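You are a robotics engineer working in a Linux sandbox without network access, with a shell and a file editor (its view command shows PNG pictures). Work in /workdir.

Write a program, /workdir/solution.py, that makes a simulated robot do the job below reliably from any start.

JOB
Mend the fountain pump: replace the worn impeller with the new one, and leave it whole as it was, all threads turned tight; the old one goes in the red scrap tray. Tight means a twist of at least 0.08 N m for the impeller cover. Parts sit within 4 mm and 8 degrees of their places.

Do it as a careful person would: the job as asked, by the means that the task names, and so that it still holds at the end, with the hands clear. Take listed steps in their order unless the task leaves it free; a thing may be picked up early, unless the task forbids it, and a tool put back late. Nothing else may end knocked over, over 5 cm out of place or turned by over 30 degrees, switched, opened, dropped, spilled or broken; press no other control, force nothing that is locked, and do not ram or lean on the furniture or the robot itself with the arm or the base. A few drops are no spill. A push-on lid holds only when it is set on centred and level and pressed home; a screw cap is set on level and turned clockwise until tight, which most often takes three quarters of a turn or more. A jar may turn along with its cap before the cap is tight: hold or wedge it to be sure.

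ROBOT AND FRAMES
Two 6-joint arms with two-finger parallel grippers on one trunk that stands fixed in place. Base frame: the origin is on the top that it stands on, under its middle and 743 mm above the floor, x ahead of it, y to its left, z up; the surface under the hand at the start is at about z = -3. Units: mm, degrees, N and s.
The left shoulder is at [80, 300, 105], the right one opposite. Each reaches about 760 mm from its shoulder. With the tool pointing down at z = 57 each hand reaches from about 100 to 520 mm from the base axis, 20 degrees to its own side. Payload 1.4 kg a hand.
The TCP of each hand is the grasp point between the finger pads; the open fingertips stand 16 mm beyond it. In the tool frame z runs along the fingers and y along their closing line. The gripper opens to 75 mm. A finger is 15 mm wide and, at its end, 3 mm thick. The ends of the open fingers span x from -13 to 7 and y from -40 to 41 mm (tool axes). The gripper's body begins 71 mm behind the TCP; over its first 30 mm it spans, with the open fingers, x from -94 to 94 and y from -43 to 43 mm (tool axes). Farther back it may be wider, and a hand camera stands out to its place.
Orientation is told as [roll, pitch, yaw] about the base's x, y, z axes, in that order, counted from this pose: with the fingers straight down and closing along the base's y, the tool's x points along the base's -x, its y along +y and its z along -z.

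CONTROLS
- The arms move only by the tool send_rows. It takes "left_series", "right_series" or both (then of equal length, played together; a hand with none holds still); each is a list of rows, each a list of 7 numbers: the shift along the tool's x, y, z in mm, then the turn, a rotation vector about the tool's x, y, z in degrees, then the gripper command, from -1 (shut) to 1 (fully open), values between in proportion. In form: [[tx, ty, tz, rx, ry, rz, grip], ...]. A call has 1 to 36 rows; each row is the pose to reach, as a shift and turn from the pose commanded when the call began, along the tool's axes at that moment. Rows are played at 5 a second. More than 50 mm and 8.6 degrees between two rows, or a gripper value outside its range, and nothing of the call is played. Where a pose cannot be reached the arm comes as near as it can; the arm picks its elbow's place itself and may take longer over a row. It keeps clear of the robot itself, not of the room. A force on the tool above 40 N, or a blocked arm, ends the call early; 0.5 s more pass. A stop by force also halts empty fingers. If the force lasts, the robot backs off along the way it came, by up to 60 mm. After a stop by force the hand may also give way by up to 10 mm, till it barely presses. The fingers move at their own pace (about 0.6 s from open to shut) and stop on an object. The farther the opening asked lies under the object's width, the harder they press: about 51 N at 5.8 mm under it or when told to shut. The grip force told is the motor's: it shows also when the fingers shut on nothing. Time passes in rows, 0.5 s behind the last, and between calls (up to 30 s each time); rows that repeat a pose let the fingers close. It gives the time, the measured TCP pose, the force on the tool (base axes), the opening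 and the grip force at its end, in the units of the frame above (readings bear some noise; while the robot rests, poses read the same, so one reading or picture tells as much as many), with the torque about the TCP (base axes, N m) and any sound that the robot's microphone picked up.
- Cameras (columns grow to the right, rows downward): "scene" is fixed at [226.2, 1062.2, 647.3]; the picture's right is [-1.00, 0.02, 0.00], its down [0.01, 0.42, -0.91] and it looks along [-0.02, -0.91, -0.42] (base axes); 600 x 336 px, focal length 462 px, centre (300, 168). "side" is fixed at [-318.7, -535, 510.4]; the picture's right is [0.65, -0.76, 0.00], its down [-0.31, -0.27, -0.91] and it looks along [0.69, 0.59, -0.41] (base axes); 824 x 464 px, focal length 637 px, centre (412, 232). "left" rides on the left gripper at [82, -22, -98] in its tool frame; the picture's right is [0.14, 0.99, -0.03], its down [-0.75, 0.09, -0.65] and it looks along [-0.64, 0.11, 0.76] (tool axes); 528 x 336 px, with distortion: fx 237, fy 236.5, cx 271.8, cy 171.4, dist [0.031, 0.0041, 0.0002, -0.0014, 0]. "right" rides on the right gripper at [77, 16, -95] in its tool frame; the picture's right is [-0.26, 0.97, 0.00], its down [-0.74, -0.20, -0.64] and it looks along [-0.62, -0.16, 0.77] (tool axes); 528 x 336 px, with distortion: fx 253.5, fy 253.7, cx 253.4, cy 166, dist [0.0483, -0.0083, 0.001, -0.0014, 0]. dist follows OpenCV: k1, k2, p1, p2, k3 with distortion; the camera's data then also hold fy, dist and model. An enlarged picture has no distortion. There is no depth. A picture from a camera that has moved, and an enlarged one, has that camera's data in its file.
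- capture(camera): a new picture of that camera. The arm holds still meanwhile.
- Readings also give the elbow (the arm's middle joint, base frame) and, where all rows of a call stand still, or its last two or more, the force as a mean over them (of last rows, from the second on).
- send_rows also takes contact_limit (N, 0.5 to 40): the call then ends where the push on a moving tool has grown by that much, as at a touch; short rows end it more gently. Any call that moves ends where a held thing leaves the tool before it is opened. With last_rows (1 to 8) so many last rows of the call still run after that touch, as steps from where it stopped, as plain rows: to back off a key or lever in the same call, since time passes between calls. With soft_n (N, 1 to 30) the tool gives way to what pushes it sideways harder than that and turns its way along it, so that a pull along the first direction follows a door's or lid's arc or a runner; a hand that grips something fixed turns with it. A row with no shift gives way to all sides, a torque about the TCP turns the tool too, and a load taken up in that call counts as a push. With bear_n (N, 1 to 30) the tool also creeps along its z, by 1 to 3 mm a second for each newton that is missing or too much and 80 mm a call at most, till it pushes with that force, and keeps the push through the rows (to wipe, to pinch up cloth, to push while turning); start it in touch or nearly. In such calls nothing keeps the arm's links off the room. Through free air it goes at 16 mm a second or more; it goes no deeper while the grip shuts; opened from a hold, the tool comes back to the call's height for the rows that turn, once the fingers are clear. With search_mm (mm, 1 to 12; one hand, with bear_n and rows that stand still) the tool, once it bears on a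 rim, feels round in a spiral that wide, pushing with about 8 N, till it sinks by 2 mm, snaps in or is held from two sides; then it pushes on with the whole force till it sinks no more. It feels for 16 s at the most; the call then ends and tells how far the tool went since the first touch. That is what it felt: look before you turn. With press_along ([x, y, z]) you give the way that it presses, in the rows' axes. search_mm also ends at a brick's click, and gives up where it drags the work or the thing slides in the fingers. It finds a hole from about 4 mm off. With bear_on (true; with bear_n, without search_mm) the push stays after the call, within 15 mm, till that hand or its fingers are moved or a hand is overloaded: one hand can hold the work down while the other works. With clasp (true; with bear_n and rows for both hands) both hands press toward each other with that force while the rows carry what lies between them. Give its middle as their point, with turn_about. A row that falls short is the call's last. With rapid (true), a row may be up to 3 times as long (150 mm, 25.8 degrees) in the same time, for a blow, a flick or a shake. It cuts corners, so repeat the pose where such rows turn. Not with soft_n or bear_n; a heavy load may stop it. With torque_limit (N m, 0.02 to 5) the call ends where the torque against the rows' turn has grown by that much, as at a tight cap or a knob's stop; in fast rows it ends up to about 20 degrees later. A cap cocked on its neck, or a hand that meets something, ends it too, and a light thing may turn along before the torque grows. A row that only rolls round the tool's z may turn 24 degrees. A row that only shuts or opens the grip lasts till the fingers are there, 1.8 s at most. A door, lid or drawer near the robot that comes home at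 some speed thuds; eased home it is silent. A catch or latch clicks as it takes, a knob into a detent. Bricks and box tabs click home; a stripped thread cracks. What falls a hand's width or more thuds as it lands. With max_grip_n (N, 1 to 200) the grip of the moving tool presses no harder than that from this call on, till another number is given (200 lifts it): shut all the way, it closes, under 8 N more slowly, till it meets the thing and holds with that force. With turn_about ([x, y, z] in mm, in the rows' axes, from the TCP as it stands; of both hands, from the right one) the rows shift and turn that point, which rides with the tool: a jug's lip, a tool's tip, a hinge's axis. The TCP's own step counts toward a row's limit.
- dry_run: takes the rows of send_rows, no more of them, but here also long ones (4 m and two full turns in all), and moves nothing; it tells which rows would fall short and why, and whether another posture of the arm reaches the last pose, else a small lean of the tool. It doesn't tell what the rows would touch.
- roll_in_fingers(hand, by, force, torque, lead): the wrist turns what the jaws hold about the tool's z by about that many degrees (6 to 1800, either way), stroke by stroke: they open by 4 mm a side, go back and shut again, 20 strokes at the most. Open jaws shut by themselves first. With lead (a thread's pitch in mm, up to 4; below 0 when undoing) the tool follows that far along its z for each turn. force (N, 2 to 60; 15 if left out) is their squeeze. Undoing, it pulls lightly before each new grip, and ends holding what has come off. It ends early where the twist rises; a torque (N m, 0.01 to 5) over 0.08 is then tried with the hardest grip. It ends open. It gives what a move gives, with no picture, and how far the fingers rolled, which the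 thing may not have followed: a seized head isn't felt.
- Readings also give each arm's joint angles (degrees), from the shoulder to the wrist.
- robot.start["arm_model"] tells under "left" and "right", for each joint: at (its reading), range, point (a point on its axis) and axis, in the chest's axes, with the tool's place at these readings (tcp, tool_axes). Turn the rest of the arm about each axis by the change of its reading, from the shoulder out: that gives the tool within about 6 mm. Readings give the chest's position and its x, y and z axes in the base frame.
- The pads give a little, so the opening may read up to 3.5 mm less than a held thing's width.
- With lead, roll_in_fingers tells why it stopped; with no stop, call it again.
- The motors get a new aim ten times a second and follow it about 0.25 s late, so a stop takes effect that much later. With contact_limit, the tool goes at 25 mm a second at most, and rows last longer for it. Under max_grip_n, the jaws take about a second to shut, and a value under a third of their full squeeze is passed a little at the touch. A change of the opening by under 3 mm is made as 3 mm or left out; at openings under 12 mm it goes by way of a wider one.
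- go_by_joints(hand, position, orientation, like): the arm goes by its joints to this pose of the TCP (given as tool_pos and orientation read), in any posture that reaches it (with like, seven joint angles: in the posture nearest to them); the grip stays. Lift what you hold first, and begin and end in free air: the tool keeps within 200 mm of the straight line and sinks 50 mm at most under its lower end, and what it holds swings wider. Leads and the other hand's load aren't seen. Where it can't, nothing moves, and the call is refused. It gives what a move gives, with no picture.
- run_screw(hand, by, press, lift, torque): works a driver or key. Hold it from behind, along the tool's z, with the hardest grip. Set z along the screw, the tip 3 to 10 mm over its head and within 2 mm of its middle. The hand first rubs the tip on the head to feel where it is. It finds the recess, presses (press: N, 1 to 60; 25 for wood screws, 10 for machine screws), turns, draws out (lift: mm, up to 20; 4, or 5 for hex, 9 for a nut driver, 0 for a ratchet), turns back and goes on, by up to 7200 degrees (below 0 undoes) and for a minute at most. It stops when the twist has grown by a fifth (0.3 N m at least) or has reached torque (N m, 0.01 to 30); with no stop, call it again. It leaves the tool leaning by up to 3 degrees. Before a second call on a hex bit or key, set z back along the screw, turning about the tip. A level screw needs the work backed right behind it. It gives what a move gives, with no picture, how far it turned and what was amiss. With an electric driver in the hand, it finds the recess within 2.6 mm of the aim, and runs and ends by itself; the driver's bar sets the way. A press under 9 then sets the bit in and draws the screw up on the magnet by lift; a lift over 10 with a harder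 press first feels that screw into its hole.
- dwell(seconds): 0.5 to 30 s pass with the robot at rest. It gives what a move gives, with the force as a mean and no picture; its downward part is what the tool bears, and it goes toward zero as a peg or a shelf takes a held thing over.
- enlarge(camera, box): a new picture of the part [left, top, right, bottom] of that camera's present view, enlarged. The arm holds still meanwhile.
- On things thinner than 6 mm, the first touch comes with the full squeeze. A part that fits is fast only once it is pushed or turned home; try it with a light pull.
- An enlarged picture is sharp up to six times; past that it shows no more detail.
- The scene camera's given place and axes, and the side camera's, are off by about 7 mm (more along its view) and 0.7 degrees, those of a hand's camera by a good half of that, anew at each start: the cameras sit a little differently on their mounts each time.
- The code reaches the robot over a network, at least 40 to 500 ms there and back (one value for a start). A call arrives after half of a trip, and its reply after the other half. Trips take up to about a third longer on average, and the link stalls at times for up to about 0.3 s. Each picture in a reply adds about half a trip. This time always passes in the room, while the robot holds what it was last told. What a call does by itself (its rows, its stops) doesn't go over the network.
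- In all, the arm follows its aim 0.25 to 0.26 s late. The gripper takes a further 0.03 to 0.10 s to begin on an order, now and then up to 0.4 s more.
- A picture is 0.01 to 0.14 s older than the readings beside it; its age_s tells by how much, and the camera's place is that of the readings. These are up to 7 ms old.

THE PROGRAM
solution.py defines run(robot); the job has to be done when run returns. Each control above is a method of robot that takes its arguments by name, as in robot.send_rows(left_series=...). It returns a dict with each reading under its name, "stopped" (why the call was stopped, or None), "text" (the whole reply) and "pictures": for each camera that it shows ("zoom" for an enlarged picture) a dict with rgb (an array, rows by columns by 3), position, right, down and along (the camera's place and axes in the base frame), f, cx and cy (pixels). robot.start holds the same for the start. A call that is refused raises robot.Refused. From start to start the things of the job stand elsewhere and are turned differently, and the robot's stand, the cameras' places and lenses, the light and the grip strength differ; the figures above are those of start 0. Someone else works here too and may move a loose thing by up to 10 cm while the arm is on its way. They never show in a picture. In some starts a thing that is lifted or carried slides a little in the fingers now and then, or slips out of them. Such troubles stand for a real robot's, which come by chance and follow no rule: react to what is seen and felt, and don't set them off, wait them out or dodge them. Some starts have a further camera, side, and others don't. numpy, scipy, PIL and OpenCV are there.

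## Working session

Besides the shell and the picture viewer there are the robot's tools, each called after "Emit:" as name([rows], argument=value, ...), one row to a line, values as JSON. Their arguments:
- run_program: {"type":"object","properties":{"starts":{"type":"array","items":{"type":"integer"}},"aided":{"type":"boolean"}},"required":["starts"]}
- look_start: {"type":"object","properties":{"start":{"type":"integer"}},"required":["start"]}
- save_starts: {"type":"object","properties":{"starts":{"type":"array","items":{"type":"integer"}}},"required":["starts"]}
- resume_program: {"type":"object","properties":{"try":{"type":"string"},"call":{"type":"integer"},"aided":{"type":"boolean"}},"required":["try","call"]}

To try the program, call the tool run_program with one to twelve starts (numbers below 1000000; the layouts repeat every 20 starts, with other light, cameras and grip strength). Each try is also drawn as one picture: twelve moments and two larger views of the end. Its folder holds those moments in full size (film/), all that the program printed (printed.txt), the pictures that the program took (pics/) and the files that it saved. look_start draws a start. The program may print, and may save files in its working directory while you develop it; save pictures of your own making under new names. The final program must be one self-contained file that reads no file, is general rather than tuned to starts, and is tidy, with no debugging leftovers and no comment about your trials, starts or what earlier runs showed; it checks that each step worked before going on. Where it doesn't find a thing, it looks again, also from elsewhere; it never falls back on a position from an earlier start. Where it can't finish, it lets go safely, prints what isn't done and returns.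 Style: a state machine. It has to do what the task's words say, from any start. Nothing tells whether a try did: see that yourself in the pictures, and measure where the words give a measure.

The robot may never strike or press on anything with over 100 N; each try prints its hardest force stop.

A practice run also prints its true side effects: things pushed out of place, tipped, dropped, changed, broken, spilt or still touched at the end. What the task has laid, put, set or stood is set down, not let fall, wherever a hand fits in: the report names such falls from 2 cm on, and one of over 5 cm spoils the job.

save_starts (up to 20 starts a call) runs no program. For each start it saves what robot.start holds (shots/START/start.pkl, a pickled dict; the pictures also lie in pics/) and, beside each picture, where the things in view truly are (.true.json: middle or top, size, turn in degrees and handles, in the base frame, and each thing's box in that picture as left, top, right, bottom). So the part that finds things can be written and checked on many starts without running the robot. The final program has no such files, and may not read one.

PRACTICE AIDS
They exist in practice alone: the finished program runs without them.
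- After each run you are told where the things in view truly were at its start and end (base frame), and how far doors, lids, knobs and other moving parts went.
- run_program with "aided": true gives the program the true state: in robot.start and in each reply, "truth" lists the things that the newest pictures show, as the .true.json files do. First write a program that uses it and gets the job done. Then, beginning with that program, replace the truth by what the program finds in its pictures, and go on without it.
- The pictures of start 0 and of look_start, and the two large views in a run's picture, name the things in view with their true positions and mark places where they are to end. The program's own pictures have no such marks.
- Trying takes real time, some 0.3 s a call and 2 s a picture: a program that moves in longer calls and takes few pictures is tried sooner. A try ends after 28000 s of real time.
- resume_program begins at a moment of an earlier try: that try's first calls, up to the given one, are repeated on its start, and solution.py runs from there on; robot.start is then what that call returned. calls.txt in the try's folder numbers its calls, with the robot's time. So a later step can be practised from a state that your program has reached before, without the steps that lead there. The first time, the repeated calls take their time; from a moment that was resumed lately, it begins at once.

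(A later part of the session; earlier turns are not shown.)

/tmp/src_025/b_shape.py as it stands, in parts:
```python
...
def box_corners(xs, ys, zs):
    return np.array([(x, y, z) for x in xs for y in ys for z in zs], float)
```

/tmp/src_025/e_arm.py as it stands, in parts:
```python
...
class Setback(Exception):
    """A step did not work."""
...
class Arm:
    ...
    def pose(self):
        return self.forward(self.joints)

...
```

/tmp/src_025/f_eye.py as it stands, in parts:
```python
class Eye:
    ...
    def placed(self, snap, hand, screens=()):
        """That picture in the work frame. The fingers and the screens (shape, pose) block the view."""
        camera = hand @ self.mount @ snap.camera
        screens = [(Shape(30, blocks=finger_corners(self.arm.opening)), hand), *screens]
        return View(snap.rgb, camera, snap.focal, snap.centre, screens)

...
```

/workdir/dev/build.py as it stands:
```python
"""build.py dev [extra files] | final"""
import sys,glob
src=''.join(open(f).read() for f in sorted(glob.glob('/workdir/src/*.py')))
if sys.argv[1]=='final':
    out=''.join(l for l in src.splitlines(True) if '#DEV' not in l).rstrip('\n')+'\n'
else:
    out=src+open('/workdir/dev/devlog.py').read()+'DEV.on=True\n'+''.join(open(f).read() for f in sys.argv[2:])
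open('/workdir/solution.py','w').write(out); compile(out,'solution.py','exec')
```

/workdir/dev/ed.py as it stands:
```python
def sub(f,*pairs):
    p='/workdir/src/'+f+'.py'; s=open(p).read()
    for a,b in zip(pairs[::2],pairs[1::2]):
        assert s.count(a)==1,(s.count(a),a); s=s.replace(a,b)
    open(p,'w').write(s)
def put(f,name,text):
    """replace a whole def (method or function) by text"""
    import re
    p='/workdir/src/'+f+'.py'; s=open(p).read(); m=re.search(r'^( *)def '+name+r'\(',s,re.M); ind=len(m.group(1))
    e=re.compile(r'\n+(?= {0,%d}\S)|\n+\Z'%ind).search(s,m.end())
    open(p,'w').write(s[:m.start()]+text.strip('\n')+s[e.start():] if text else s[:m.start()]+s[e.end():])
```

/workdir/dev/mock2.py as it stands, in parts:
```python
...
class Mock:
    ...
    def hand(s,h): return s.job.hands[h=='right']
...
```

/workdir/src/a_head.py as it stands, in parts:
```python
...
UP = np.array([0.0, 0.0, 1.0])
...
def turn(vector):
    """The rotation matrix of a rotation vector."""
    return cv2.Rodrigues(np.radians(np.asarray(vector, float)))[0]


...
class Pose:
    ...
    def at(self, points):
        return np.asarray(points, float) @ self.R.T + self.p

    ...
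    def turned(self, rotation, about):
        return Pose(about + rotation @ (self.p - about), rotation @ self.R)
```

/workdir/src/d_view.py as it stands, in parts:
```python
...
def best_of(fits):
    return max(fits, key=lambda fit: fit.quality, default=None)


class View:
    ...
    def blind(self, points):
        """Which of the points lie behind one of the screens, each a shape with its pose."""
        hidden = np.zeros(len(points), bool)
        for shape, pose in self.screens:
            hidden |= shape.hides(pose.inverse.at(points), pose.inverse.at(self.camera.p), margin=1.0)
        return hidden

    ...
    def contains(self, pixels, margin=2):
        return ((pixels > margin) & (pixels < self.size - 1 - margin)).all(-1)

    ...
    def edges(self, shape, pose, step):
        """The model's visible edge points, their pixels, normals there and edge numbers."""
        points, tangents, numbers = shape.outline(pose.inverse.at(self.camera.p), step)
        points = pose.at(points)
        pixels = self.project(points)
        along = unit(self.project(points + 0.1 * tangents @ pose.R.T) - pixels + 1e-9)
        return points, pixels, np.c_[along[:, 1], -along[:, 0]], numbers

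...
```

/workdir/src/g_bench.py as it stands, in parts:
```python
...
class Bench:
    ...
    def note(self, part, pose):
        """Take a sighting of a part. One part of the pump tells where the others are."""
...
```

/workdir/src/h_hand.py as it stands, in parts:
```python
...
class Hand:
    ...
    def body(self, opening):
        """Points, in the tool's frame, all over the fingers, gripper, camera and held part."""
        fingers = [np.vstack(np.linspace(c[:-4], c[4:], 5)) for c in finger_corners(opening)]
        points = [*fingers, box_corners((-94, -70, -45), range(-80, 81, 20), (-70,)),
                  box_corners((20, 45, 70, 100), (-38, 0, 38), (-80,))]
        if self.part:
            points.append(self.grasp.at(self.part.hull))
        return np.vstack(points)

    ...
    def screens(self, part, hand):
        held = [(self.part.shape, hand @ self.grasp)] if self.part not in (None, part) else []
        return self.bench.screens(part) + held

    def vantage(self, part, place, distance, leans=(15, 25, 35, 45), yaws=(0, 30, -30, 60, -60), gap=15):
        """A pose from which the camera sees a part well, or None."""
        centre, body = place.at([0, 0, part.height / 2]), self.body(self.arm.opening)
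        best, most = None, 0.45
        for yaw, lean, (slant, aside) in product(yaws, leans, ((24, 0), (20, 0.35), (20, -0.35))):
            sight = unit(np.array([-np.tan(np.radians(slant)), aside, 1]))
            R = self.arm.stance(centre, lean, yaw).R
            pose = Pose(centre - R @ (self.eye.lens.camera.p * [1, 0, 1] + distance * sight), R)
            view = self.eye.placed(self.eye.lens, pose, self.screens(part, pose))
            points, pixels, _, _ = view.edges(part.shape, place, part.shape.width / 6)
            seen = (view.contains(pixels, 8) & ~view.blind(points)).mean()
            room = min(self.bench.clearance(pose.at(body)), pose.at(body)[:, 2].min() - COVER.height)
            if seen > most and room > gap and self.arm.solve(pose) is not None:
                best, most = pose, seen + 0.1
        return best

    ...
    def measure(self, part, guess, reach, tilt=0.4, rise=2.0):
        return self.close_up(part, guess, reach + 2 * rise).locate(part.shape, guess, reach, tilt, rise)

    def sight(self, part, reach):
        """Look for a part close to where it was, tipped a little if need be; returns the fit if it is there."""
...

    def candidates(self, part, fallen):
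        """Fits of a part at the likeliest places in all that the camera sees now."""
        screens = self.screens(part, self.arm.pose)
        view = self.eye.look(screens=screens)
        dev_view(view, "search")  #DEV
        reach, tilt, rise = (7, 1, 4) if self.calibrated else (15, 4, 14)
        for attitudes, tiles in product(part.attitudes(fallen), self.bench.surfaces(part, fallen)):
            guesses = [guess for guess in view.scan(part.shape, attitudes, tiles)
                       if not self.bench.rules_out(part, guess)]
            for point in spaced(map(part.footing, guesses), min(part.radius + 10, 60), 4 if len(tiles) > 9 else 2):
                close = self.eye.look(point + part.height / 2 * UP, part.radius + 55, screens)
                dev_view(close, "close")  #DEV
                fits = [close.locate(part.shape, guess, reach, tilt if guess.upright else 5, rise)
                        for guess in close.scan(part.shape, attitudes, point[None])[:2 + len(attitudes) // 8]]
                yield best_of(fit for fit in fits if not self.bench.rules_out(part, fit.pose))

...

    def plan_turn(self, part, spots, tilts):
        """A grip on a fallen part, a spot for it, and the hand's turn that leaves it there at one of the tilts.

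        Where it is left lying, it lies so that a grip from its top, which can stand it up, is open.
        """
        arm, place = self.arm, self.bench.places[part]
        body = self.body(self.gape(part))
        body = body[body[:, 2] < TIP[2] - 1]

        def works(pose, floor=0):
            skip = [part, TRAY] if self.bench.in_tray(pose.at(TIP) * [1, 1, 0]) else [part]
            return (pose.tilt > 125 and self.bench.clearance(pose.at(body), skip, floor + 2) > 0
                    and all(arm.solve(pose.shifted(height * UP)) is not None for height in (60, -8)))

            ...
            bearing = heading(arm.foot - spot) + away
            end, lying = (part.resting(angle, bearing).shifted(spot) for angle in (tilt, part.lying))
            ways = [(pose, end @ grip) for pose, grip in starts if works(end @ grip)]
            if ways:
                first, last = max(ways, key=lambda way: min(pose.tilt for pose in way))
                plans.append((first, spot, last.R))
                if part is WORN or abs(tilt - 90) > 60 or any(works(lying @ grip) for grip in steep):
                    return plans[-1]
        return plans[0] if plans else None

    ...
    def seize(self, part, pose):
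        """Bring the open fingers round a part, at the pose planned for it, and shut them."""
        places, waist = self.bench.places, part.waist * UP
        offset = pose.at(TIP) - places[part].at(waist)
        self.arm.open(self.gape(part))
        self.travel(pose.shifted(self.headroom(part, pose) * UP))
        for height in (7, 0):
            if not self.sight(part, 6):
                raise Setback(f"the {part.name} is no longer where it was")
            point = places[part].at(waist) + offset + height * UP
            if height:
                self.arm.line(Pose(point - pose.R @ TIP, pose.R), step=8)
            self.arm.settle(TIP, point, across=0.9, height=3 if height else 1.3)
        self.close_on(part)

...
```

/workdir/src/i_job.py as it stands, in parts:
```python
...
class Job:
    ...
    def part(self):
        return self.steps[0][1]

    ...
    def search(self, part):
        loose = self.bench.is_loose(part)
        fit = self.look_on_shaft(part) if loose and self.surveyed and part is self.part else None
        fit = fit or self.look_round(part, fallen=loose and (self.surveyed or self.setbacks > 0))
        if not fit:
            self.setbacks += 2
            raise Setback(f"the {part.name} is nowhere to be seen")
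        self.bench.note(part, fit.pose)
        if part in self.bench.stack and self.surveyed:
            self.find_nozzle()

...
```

```bash
cd /workdir && cat src/d_view.py src/f_eye.py src/b_shape.py
```

```text
# ------------------------------------------------------------------ vision

# Ranges of log(green / red) and log(green / blue) for each colour.
COLOURS = {
    "green": ((0.24, 3.0), (0.0, 3.0)),
    "blue": ((0.3, 3.0), (-3.0, -0.15)),
    "red": ((-3.0, -0.45), (-3.0, 3.0)),
}
DIRECTIONS = 12
TILE = 50
TILES = np.array([(x, y, 0.0) for x in range(75, 590, TILE) for y in range(-500, 501, TILE)])


def facing(gradients, x, y):
    """The share of the change in colour that goes along a direction."""
    xx, xy, yy = gradients
    return (x * x * xx + 2 * x * y * xy + y * y * yy) / (xx + yy)


@dataclass
class Fit:
    pose: Pose
    quality: float      # the share of the model's edges that the picture shows
    shown: np.ndarray   # that share, edge by edge


def best_of(fits):
    return max(fits, key=lambda fit: fit.quality, default=None)


class View:
    """A picture without distortion, with its camera."""

    def __init__(self, rgb, camera, focal, centre, screens=()):
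        self.rgb, self.camera, self.focal, self.centre = rgb, camera, focal, np.asarray(centre)
        self.screens = screens
        self.size = np.array(rgb.shape[1::-1])
        self.smaller = {}

    @classmethod
    def of(cls, picture):
        axes = np.array([picture["right"], picture["down"], picture["along"]]).T
        camera = Pose(picture["position"], Rotation.from_matrix(axes).as_matrix())
        return cls(picture["rgb"], camera, picture["f"], (picture["cx"] - 0.5, picture["cy"] - 0.5))

    def reduced(self, scale):
        scale = 2 ** (round(3 * np.log2(scale)) / 3)
        if scale < 1 and scale not in self.smaller:
            rgb = cv2.resize(self.rgb, None, fx=scale, fy=scale, interpolation=cv2.INTER_AREA)
            centre = (self.centre + 0.5) * scale - 0.5
            self.smaller[scale] = View(rgb, self.camera, self.focal * scale, centre, self.screens)
        return self.smaller.get(scale, self)

    def blind(self, points):
        """Which of the points lie behind one of the screens, each a shape with its pose."""
        hidden = np.zeros(len(points), bool)
        for shape, pose in self.screens:
            hidden |= shape.hides(pose.inverse.at(points), pose.inverse.at(self.camera.p), margin=1.0)
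        return hidden

    def project(self, points):
        local = (points - self.camera.p) @ self.camera.R
        return self.centre + self.focal * local[..., :2] / np.maximum(local[..., 2:], 1)

    def rays(self, pixels):
        flat = (np.asarray(pixels) - self.centre) / self.focal
        return unit(np.concatenate([flat, np.ones_like(flat[..., :1])], -1) @ self.camera.R.T)

    def scale_at(self, point):
        """Pixels per millimetre."""
        return self.focal / max((point - self.camera.p) @ self.camera.axis, 1)

    def contains(self, pixels, margin=2):
        return ((pixels > margin) & (pixels < self.size - 1 - margin)).all(-1)

    @cached_property
    def smooth(self):
        return cv2.GaussianBlur(self.rgb.astype(np.float32), (0, 0), 0.9)

    @cached_property
    def colour_maps(self):
        log = np.log(self.smooth + 6)
        ratios = log[..., 1] - log[..., 0], log[..., 1] - log[..., 2]
        return {name: np.prod([np.clip(np.minimum(r - low, high - r) / 0.15 + 0.5, 0, 1)
                               for r, (low, high) in zip(ratios, ranges)], axis=0)
                for name, ranges in COLOURS.items()}

    @cached_property
    def gradients(self):
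        """The products xx, xy and yy of the relative change in colour at each pixel."""
        level = 8 * (self.smooth.mean(2, keepdims=True) + 25)
        gx, gy = cv2.Sobel(self.smooth, -1, 1, 0) / level, cv2.Sobel(self.smooth, -1, 0, 1) / level
        return np.array([(gx * gx).sum(2) + 1e-9, (gx * gy).sum(2), (gy * gy).sum(2) + 1e-9])

    @cached_property
    def edge_maps(self):
        """For each direction, how clearly an edge runs across it at each pixel, less the clutter around."""
        power = self.gradients[0] + self.gradients[2]
        crest = power / cv2.dilate(power, np.ones((3, 3)))
        strength = np.sqrt(crest) * power / (power + 0.03 ** 2)
        maps = np.array([strength * facing(self.gradients, float(np.cos(a)), float(np.sin(a))) ** 4
                         for a in np.arange(DIRECTIONS) * np.pi / DIRECTIONS])
        return maps - cv2.GaussianBlur(maps.mean(0), (0, 0), 12)

    def edges(self, shape, pose, step):
        """The model's visible edge points, their pixels, normals there and edge numbers."""
        points, tangents, numbers = shape.outline(pose.inverse.at(self.camera.p), step)
        points = pose.at(points)
        pixels = self.project(points)
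        along = unit(self.project(points + 0.1 * tangents @ pose.R.T) - pixels + 1e-9)
        return points, pixels, np.c_[along[:, 1], -along[:, 0]], numbers

    def mean_at(self, maps, layers, places, offsets):
        pixels = self.project(places[:, None] + offsets)
        u, v = np.clip(np.rint(pixels), 0, self.size - 1).astype(int).transpose(2, 0, 1)
        return np.where(self.contains(pixels, 0), maps[layers, v, u], 0.05).mean(1)

    def painted(self, shape, R, places):
        """How well the picture's colour suits the shape at each of the places (0 to 1)."""
        if not shape.paint:
            return np.ones(len(places))
        colour = self.colour_maps[shape.paint[0]][None]
        return np.minimum(self.mean_at(colour, 0, places, shape.paint_points() @ R.T) / 0.6, 1)

    def match(self, shape, R, places):
        """How well the shape, turned by R, suits the picture at each of some close places."""
        middle = places.mean(0)
        points, _, normals, _ = self.edges(shape, Pose(middle, R), shape.width / 11)
        seen = ~self.blind(points)
        if seen.mean() < 0.3:
            return np.zeros(len(places))
        layers = np.rint(np.arctan2(normals[:, 1], normals[:, 0]) * DIRECTIONS / np.pi).astype(int)
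        score = self.mean_at(self.edge_maps, layers[seen] % DIRECTIONS, places, points[seen] - middle)
        return score * self.painted(shape, R, places)

    def nearest_edges(self, pixels, normals, reach):
        """The way along each normal to the likeliest edge, and that edge's weight."""
        ways = np.arange(-reach - 1, reach + 1.01, 0.5)
        spots = pixels[:, None] + ways[:, None] * normals[:, None]
        beside = 1.5 * np.c_[-normals[:, 1], normals[:, 0]][:, None]
        profile = sum(cv2.remap(self.smooth, (spots + k * beside).astype(np.float32), None,
                                cv2.INTER_LINEAR, borderMode=cv2.BORDER_REPLICATE) for k in (-1, 0, 1)) / 3
        slope = norm(profile[:, 2:] - profile[:, :-2])
        before, here, after = slope[:, :-2], slope[:, 1:-1], slope[:, 2:]
        ways, contrast = ways[2:-2], here / (profile[:, 2:-2].mean(2) + 25)
        peaks = (here >= after) & (here > before)
        merit = peaks * np.minimum(contrast, 0.12) * np.exp(-0.5 * (ways / (0.6 * reach)) ** 2)
        best = np.arange(len(pixels)), merit.argmax(1)
        bend = np.minimum((before - 2 * here + after)[best], -1e-6)
        offsets = ways[best[1]] + 0.25 * (before - after)[best] / bend
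        return peaks[best] * offsets, peaks[best] * np.clip((contrast[best] - 0.012) / 0.035, 0, 1)

    def refine(self, shape, pose, prior, spread):
        """Draw the model onto the picture's edges; spread says how far to trust the prior."""
        stiffness = np.diag(np.array(spread, float) ** -2)
        scale = self.scale_at(pose.p)
        widest = max(2.5, shape.width * scale / 25)
        for reach in np.geomspace(widest, 2, 6):
            points, pixels, normals, numbers = self.edges(shape, pose, max(3 / scale, shape.width / 60))
            seen = self.contains(pixels) & ~self.blind(points)
            if seen.mean() < 0.3:
                return Fit(pose, 0.0, np.zeros(numbers.max() + 1))
            points, pixels, normals = points[seen], pixels[seen], normals[seen]
            offsets, clear = self.nearest_edges(pixels, normals, reach)
            local = (points - self.camera.p) @ self.camera.R
            pull = np.c_[normals, -(normals * local[:, :2]).sum(1) / local[:, 2]]
            pull = self.focal / local[:, 2:] * pull @ self.camera.R.T
            slopes = np.c_[pull, np.radians(np.cross(points - pose.p, pull))]
            strayed = np.r_[pose.p - prior.p, turn_vector(swing(prior.axis, pose.axis))]
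            step = np.zeros(6)
            for tolerance in reach * np.array([0.6, 0.45, 0.35, 0.3]):
                weights = clear / (1 + ((offsets - slopes @ step) / tolerance) ** 2) ** 2 / reach ** 2
                step = np.linalg.solve(slopes.T @ (slopes * weights[:, None]) + stiffness,
                                       slopes.T @ (weights * offsets) - stiffness @ strayed)
            pose = Pose(pose.p + step[:3], turn(step[3:]) @ pose.R)
        u, v = np.clip(np.rint(pixels + offsets[:, None] * normals), 0, self.size - 1).astype(int).T
        agree = clear * np.exp(-0.5 * ((offsets - slopes @ step) / 0.8) ** 2)
        agree *= facing(self.gradients[:, v, u], *normals.T) ** 3
        counts = np.bincount(numbers[seen], minlength=numbers.max() + 1)
        shown = np.bincount(numbers[seen], agree, len(counts)) / np.maximum(counts, 1)
        colour = min(1, 2 * self.painted(shape, pose.R, pose.p[None])[0])
        return Fit(pose, agree.mean() * min(1, seen.mean() / 0.6) * colour, shown)

    def locate(self, shape, guess, reach, tilt=0.5, rise=2.0):
        """Fit the shape within reach of a guess whose axis is good to tilt and its height to rise."""
        coarse = self.reduced(40 / (shape.width * self.scale_at(guess.p)))
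        across = 1.3 / coarse.scale_at(guess.p)
        along = min(0.04 * norm(guess.p - self.camera.p), 2 * rise)
        flat = np.arange(-(reach // across), reach // across + 1) * across
        sight = unit(guess.p - self.camera.p)
        places = guess.p + np.stack(np.meshgrid(flat, flat, 0), -1).reshape(-1, 3)
        depths = np.arange(-(2.5 * rise // along), 2.5 * rise // along + 1) * along
        leans = [np.zeros(3)] + [lean * turn(UP * a)[0] for lean in np.arange(3.5, 2 * tilt, 3.5)
                                 for a in np.arange(0, 360, 210 / lean)]
        trials = []
        for lean, spin, depth in product(leans, np.arange(0, shape.period or 1, 10), depths):
            R = guess.R @ turn(lean) @ turn(UP * wrap(spin, shape.period or 1))
            scores = coarse.match(shape, R, places + depth * sight)
            trials.append((scores.max(), Pose(places[scores.argmax()] + depth * sight, R)))
        trials.sort(key=lambda trial: -trial[0])
        spread = (2 * reach, 2 * reach, rise, tilt, tilt, 10)
        fit = best_of(self.refine(shape, pose, guess, spread) for _, pose in trials[:5])
        nudges = np.array([sight * min(rise, along), *(shape.width / 25 * self.camera.R.T[:2])])
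        for _ in range(3):
            last = fit
            poses = [fit.pose.shifted(nudge) for nudge in (*nudges, *-nudges)]
            poses += [fit.pose.spun(spin) for spin in (6, -6) if shape.period]
            fit = best_of([fit, *(self.refine(shape, pose, guess, spread) for pose in poses)])
            if fit.quality < max(last.quality + 0.02, 0.25):
                break
        dev_fit(self, shape, guess, fit, (reach, tilt, rise))  #DEV
        return fit

    @cached_property
    def bare_map(self):
        """Where the picture shows plain table (0 or 1)."""
        log = cv2.GaussianBlur(np.log(self.smooth + 6), (0, 0), 1.2)
        plain = cv2.morphologyEx(log, cv2.MORPH_GRADIENT, np.ones((3, 3))).max(2) < 0.07
        pixels = self.project(TILES[~self.blind(TILES)])
        u, v = np.rint(pixels[self.contains(pixels)]).astype(int).T
        if plain[v, u].sum() < 3:
            return np.zeros(plain.shape)
        unlike = log - np.median(log[v, u][plain[v, u]], axis=0)
        return 1.0 * (plain & (abs(unlike.mean(2)) < 0.35) & (np.ptp(unlike, axis=2) < 0.16))

    def isolated(self, shape, R, places):
        """How much the shape would stand out from bare table at each of the places (0 to 1)."""
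        middle = places.mean(0)
        points, pixels, _, _ = self.edges(shape, Pose(middle, R), shape.width / 6)
        centre = points.mean(0)
        rim = points[ConvexHull(pixels).vertices] - centre
        around = self.mean_at(self.bare_map[None], 0, places, centre - middle + rim + 14 * unit(rim))
        within = self.mean_at(self.bare_map[None], 0, places, centre - middle + 0.8 * rim)
        return around * np.minimum((1 - within) / 0.6, 1)

    def scan(self, shape, attitudes, tiles):
        """Likely poses, the best first, of a shape in one of its attitudes on one of the tiles."""
        trials = []
        for tile, attitude in product(tiles[self.contains(self.project(tiles), -15)], attitudes):
            if not 7 < shape.width * self.scale_at(tile) < 500:
                continue
            coarse = self.reduced(28 / (shape.width * self.scale_at(tile)))
            flat = np.arange(-TILE / 2, TILE / 2, 1.3 / coarse.scale_at(tile))
            places = tile + attitude.p + np.stack(np.meshgrid(flat, flat, 0), -1).reshape(-1, 3)
            likely = (coarse.painted if shape.paint or tile[2] > 1 else self.isolated)(shape, attitude.R, places)
            places, likely = places[likely > 0.4], likely[likely > 0.4]
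            if len(places):
                scores = likely * coarse.match(shape, attitude.R, places) * ~self.blind(places + 5 * UP)
                trials.append((scores.max(), Pose(places[scores.argmax()], attitude.R)))
        trials.sort(key=lambda trial: -trial[0])
        DEV.scores = {id(pose): score for score, pose in trials}  #DEV
        return [pose for score, pose in trials if score > 0.07]


class Eye:
    """The camera on a hand."""

    def __init__(self, arm):
        self.arm = arm
        self.lens = View.of(arm.link.readings["pictures"][arm.side])
        self.lens.camera = arm.read_pose().inverse @ self.lens.camera
        self.mount = Pose(np.zeros(3))  # from the camera's given place on the hand to its true one

    def snap(self, centre=None, radius=None):
        """A picture around a point of the tool's frame, or the whole view, in that frame as given."""
        box = np.r_[0, 0, self.lens.size]
        if centre is not None:
            half = np.minimum(max(radius * self.lens.scale_at(centre), 25), self.lens.size / 2)
            middle = np.clip(self.lens.project(centre), half, self.lens.size - half)
            box = np.r_[np.ceil(middle - half), np.floor(middle + half)]
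        reply = self.arm.link.call("enlarge", camera=self.arm.side, box=box.tolist())
        view = View.of(reply["pictures"]["zoom"])
        view.camera = self.arm.read_pose().inverse @ view.camera
        return view

    def placed(self, snap, hand, screens=()):
        """That picture in the work frame. The fingers and the screens (shape, pose) block the view."""
        camera = hand @ self.mount @ snap.camera
        screens = [(Shape(30, blocks=finger_corners(self.arm.opening)), hand), *screens]
        return View(snap.rgb, camera, snap.focal, snap.centre, screens)

    def look(self, centre=None, radius=None, screens=()):
        snap = self.snap(None if centre is None else self.arm.pose.inverse.at(centre), radius)
        return self.placed(snap, self.arm.pose, screens)

    def find_fingers(self):
        """Where the camera sees the point that the readings call the TCP."""
        snap = self.snap(np.zeros(3), 38)
        fit = snap.locate(finger_edges(self.arm.opening), Pose(np.zeros(3)), reach=9, tilt=0.5, rise=6)
        return fit.pose.p if fit.quality > 0.5 else None

    def calibrate(self, sightings, fingers, anchor):
        """Set joint offsets, mount and shift so that all sightings agree on one upright thing.

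        A sighting is the joint readings and the thing's pose in the tool's frame as given.
        """
        spread = np.repeat([1, 2.5, 0.6, 3, 30], 3)

        def adopt(x):
            self.arm.offsets, self.arm.shift = x[:6].copy(), x[12:].copy()
            self.mount = Pose(x[9:12]) @ Pose(np.zeros(3)).turned(turn(x[6:9]), self.lens.camera.p)

        def misfit(x):
            adopt(x)
            errors = []
            for q, seen in sightings:
                pose = self.arm.forward(q + self.arm.offsets) @ self.mount @ seen
                error = np.r_[(pose.p - anchor) / 0.7, np.degrees(pose.axis[:2]) / 0.25]
                errors.append(error / (1 + error @ error / 15) ** 0.25)
            if fingers is not None:
                errors.append(self.mount.at(fingers) / 0.6)
            return np.concatenate([*errors, x / spread])

        best = least_squares(misfit, np.zeros(15), x_scale=spread, xtol=1e-4, ftol=1e-4)
        adopt(best.x)
        dev_log("  calibrated", self.arm.side, best.x, norm(best.fun[:5 * len(sightings)].reshape(-1, 5)), best.fun[-18:-15])  #DEV


# ------------------------------------------------------------- edge models

class Shape:
    """The edges of a thing, in its own frame with z along its axis.

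    rings: (radius, z) circles; drums: (radius, z0, z1) solid cylinders;
    lines: pairs of points; blocks: corners of convex solids that hide edges;
    paint: a colour's name and the drum that has that colour.
    """

    def __init__(self, width, rings=(), drums=(), lines=(), blocks=(), paint=None, period=0):
        self.width, self.rings, self.drums, self.lines = width, rings, drums, list(lines)
        self.paint, self.period = paint, period
        self.blocks = [np.unique(ConvexHull(b).equations.round(6), axis=0) for b in blocks]

    def hides(self, points, eye, margin=-0.15):
        """Which of the points lie behind a solid, seen from the eye."""
        sight = eye - points + 1e-9
        hidden = np.zeros(len(points), bool)
        flat, run = points[:, :2], sight[:, :2]
        nearest = -(flat * run).sum(1) / (run ** 2).sum(1)
        for radius, z0, z1 in self.drums:
            ends = (np.array([[z0 - margin], [z1 + margin]]) - points[:, 2]) / sight[:, 2]
            enter, leave = np.maximum(ends.min(0), 0), np.minimum(ends.max(0), 1)
            passing = norm(flat + np.clip(nearest, enter, leave)[:, None] * run)
            hidden |= (leave > enter) & (passing < radius + margin)
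        for planes in self.blocks:
            rate = sight @ planes[:, :3].T
            crossing = (margin - points @ planes[:, :3].T - planes[:, 3]) / rate
            hidden |= np.where(rate < 0, crossing, 0).max(1) < np.where(rate > 0, crossing, 1).min(1)
        return hidden

    def outline(self, eye, step):
        """Points on the edges that the eye sees, their tangents and edge numbers."""
        points, tangents, lines = [], [], []
        for radius, z in self.rings:
            a = np.linspace(0, 2 * np.pi, max(8, int(2 * np.pi * radius / step)), endpoint=False)
            points.append(np.c_[radius * np.cos(a), radius * np.sin(a), np.full_like(a, z)])
            tangents.append(np.c_[-np.sin(a), np.cos(a), 0 * a])
        for radius, z0, z1 in self.drums:
            half = np.arccos(min(1, radius / (norm(eye[:2]) + 1e-9)))
            for a in np.arctan2(eye[1], eye[0]) + np.array([half, -half]):
                x, y = radius * np.cos(a), radius * np.sin(a)
                lines.append(((x, y, z0), (x, y, z1)))
        for start, end in np.array(lines + self.lines, float):
            count = max(1, round(norm(end - start) / step))
            points.append(start + (np.arange(count)[:, None] + 0.5) / count * (end - start))
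            tangents.append(np.tile(unit(end - start), (count, 1)))
        numbers = np.repeat(np.arange(len(points)), [len(p) for p in points])
        points, tangents = np.vstack(points), np.vstack(tangents)
        seen = ~self.hides(points, eye)
        return points[seen], tangents[seen], numbers[seen]

    def paint_points(self):
        radius, z0, z1 = self.paint[1]
        a = np.arange(16) * np.pi / 8
        z = np.where(np.arange(16) % 2, 0.8 * z0 + 0.2 * z1, z1)
        return np.c_[0.8 * radius * np.cos(a), 0.8 * radius * np.sin(a), z]


def box_corners(xs, ys, zs):
    return np.array([(x, y, z) for x in xs for y in ys for z in zs], float)
```

```bash
cd /workdir && cp -r src /tmp/src_030 && PYTHONPATH=dev python3 - <<'EOF'
from ed import *
sub('h_hand','''                  box_corners((20, 45, 70, 100), (-38, 0, 38), (-80,))]''','''                  box_corners((20, 45, 70, 100), (-38, 0, 38), (-80,)),
                  box_corners((-78, -10), (-34, 34), (-130, -170, -210))]''',
'''    def vantage(self, part, place, distance,''','''    def share_seen(self, part, place, pose):
        """How much of a part the camera has in view from a pose of the hand."""
        view = self.eye.placed(self.eye.lens, pose, self.screens(part, pose))
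        points, pixels, _, _ = view.edges(part.shape, place, part.shape.width / 6)
        return (view.contains(pixels, 8) & ~view.blind(points)).mean()

    def vantage(self, part, place, distance,''',
'''            view = self.eye.placed(self.eye.lens, pose, self.screens(part, pose))
            points, pixels, _, _ = view.edges(part.shape, place, part.shape.width / 6)
            seen = (view.contains(pixels, 8) & ~view.blind(points)).mean()
            room''','''            seen = self.share_seen(part, place, pose)
            room''',
'''            if not self.sight(part, 6):
                raise Setback(f"the {part.name} is no longer where it was")
            point =''','''            if self.share_seen(part, places[part], self.arm.pose) > 0.35 and not self.sight(part, 6):
                raise Setback(f"the {part.name} is no longer where it was")
            point =''',
'''    def candidates(self, part, fallen):''','''    def right_way_round(self, part, fit):
        """The better of a lying part's fit and its fit end for end."""
        reverse = fit.pose.turned(turn(180 * UP), fit.pose.at([0, 0, part.height / 2]))
        fit = best_of([fit, self.measure(part, reverse, 10, 3)])
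        self.bench.note(part, fit.pose)
        return fit

    def candidates(self, part, fallen):''',
'''    def plan_turn(self, part, spots, tilts):''','''    def plan_turn(self, part, spots, tilts, gap=4):''',
'''skip, floor + 2) > 0''','''skip, floor + 2 - gap) > gap''',
'''        return plans[0] if plans else None''','''        return (gap and self.plan_turn(part, spots, tilts, gap=0)) or next(iter(plans), None)''')
sub('i_job','''            if fit:
                return fit
            self.search(part)''','''            if fit:
                return self.hand.right_way_round(part, fit) if abs(fit.pose.tilt - 90) < 30 else fit
            self.search(part)''',
'''            self.setbacks += 2
''','''            self.setbacks, self.bench.failures = self.setbacks + 2, []
''')
EOF
python3 dev/build.py dev; cat dev/mocks.sh; (time sh dev/mocks.sh 0 20) 2>&1 | tail -26
```

```text
export OMP_NUM_THREADS=1 OPENBLAS_NUM_THREADS=1; m=$(( ($1+$2)/2 ))
python3 /workdir/dev/mock.py $1 $m $3 > /tmp/0 2>&1 & python3 /workdir/dev/mock.py $m $2 $3 > /tmp/1 2>&1; wait; cat /tmp/0 /tmp/1
0 ok 442 1895 15s 12 grip leaf 55 put_aside y 418  spin -0 -0 0 -0 [] 0 
1 ok 459 2031 17s 15 grip leaf 15 grip y 457  spin -0 -0 0 -0 [] 0 
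2 ok 443 1895 16s 15 survey leaf 53 tighten y 419  spin -0 0 0 -0 [] 0 
3 ok 442 1853 15s 12 survey leaf 74 tighten y 431  spin 0 0 0 -0 [] 0 
4 ok 458 2007 16s 15 survey leaf 86 put_aside y 453  spin -0 -0 0 -0 [] 0 
5 ok 443 1876 17s 15 survey leaf 91 grip y 406  spin -0 -0 0 0 [] 0 
6 ok 463 2129 18s 13 survey leaf 19 put_on y 491  spin -0 0 0 -0 [] 0 
7 ok 440 1886 17s 16 survey leaf 122 scrap y 467  spin 0 -40 0 -0 [] 0 
8 ok 463 2133 16s 15 survey leaf 82 locate y 502  spin -5 -0 0 0 [] 0 
9 ok 441 1948 19s 15 survey leaf 126 tighten y 548  spin -0 0 0 0 [] 0 
10 ok 444 1951 17s 1 grip leaf 95 grip y 479  spin -0 0 0 -0 [] 0 
11 ok 446 1871 15s 13 survey leaf 109 scrap y 402  spin -0 -0 0 0 [] 0 
12 ok 437 1859 19s 15 survey leaf 75 grip y 547  spin 0 0 0 0 [] 0 
13 ok 447 1978 16s 14 survey leaf 52 grip y 455  spin 0 -0 0 0 [] 0 
14 ok 450 1956 16s 14 survey leaf 100 tighten y 502  spin -0 -0 0 0 [] 0 
15 ok 463 2054 16s 13 survey leaf 141 grip y 419  spin -0 -0 0 -0 [] 0 
16 ok 471 2101 17s 15 put_aside leaf 52 put_aside y 474  spin 0 -0 0 0 [] 0 
17 ok 446 1919 16s 12 grip leaf 41 grip y 431  spin -0 -0 0 -0 [] 0 
18 ok 437 1876 19s 14 survey leaf 127 tighten y 455  spin -0 0 0 -0 [] 0 
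19 ok 457 2043 16s 14 survey leaf 17 put_aside y 459  spin -0 -0 0 -0 [] 0 

real	2m50.383s
user	5m34.251s
sys	0m0.361s
```

```bash
cd /workdir && (time sh dev/mocks.sh 0 20 drop) 2>&1 | tail -24 | cut -c1-220; python3 dev/build.py dev; cat dev/review.py
```

```text
0 ok 442 1895 16s 12 grip leaf 55 put_aside y 418  spin -0 -0 0 -0 [] 0 
1 ok 459 2031 17s 15 grip leaf 15 grip y 457  spin -0 -0 0 -0 [] 0 
2 ok 526 2279 23s 5 pick_up_fallen leaf 25 pick_up_fallen y 634  spin -0 0 0 -0 ['eller [401. 176.  11.] 81 -94'] 2 
3 ok 555 2365 25s 6 pick_up_fallen leaf 51 pick_up_fallen y 431  spin 0 0 98 169 [' cage [222. 163.   0.] 0 0', 'cover [157.  81.  60.] 180 123'] 2 
4 ok 561 2430 21s 8 pick_up_fallen leaf 86 put_aside y 453  spin -0 -0 0 127 [' cage [146.  42.  29.] 90 26', ' cage [167.  34.  29.] 90 129'] 2 
5 ok 559 2311 22s 8 pick_up_fallen leaf 58 pick_up_fallen y 480  spin -0 -0 123 -55 [' cage [171.  54.   0.] 0 0', 'cover [242. 306.  24.] 90 151'] 2 
6 ok 463 2129 16s 13 survey leaf 19 put_on y 491  spin -0 0 0 -0 [] 0 
7 ok 497 2128 21s 8 pick_up_fallen leaf 116 pick_up_fallen y 540  spin 0 -40 0 81 [' cage [269. 258.  29.] 90 56'] 1 
8 ok 463 2133 16s 15 survey leaf 82 locate y 502  spin -5 -0 0 0 [] 0 
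9 ok 441 1948 20s 15 survey leaf 126 tighten y 548  spin -0 0 0 0 [] 0 
10 ok 444 1951 18s 1 grip leaf 95 grip y 479  spin -0 0 0 -0 [] 0 
11 ok 446 1871 16s 13 survey leaf 109 scrap y 402  spin -0 -0 0 0 [] 0 
12 FAIL 589 2785 54s 4 pick_up_fallen leaf 75 grip y 595  spin 0 -23 -17 33 [' bush [236. 412.   8.] 90 -152', ' bush [312. 448.   8.] 90 51'] 12 
13 ok 538 2387 22s 11 pick_up_fallen leaf 52 grip y 501  spin 0 -0 -15 0 ['cover [320. 350.  24.] 90 144', 'eller [ 223. -118.   11.] 81 -111'] 2 
14 ok 501 2202 20s 0 pick_up_fallen leaf 100 tighten y 605  spin -0 -0 -23 0 ['cover [255.  21.  24.] 90 133'] 1 
15 ok 463 2054 17s 13 survey leaf 141 grip y 419  spin -0 -0 0 -0 [] 0 
16 ok 471 2101 18s 15 put_aside leaf 52 put_aside y 474  spin 0 -0 0 0 [] 0 
17 ok 571 2483 26s 5 pick_up_fallen leaf 41 grip y 611  spin -0 -0 0 -0 ['eller [182.  33.  11.] 81 -110', 'eller [145.  17.  11.] 81 16'] 3 
18 ok 437 1876 20s 14 survey leaf 127 tighten y 455  spin -0 0 0 -0 [] 0 
19 ok 457 2043 17s 14 survey leaf 17 put_aside y 459  spin -0 -0 0 -0 [] 0 

real	3m48.056s
user	7m3.461s
sys	0m0.477s
import sys,glob,re,numpy as np
for d in sorted(glob.glob(f'/workdir/runs/{sys.argv[1]}_*'),key=lambda d:int(d.split('start')[1])):
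    L=open(d+'/log.txt').read().split('\n'); st=''; low=[]; o=[]
    for l in L:
        w=l.replace('[',' ').replace(']',' ').split()
        if len(w)<3 or w[0]=='~': continue
        if w[1]=='STATE': st=w[2]
        elif w[1]=='fit' and st!='survey' and float(w[4])<.4: low.append(f"{w[0]}{w[2].split('_')[-1]}:{w[4][1:]}")
        elif w[1]=='tight': o.append(f'tight {w[2]}>{w[-2]},{w[-1]}')
        elif w[1]=='TROUBLE': o.append(l.strip()[:110])
        elif w[1]=='threaded' and float(w[4])>-6: o.append(f'{w[0]} thread {w[2:5]}')
        elif w[1]=='seated' and (float(w[-2])>1.2 or float(w[-1])>2.2): o.append(' '.join(w))
        elif w[1]=='pull' and 2.5<float(w[3])<8: o.append(' '.join(w))
        elif w[1]=='spot' and float(w[-1])<.95: o.append(' '.join(w))
        elif w[1]=='down' and abs(float(w[-1]))>6: o.append(' '.join(w))
    print(d.split('start')[1],'searches',len(glob.glob(d+'/v*search.jpg')),'|',' ; '.join(o)[:int(sys.argv[2]) if sys.argv[2:] else 400],'| low',len(low),*low[:8])
```

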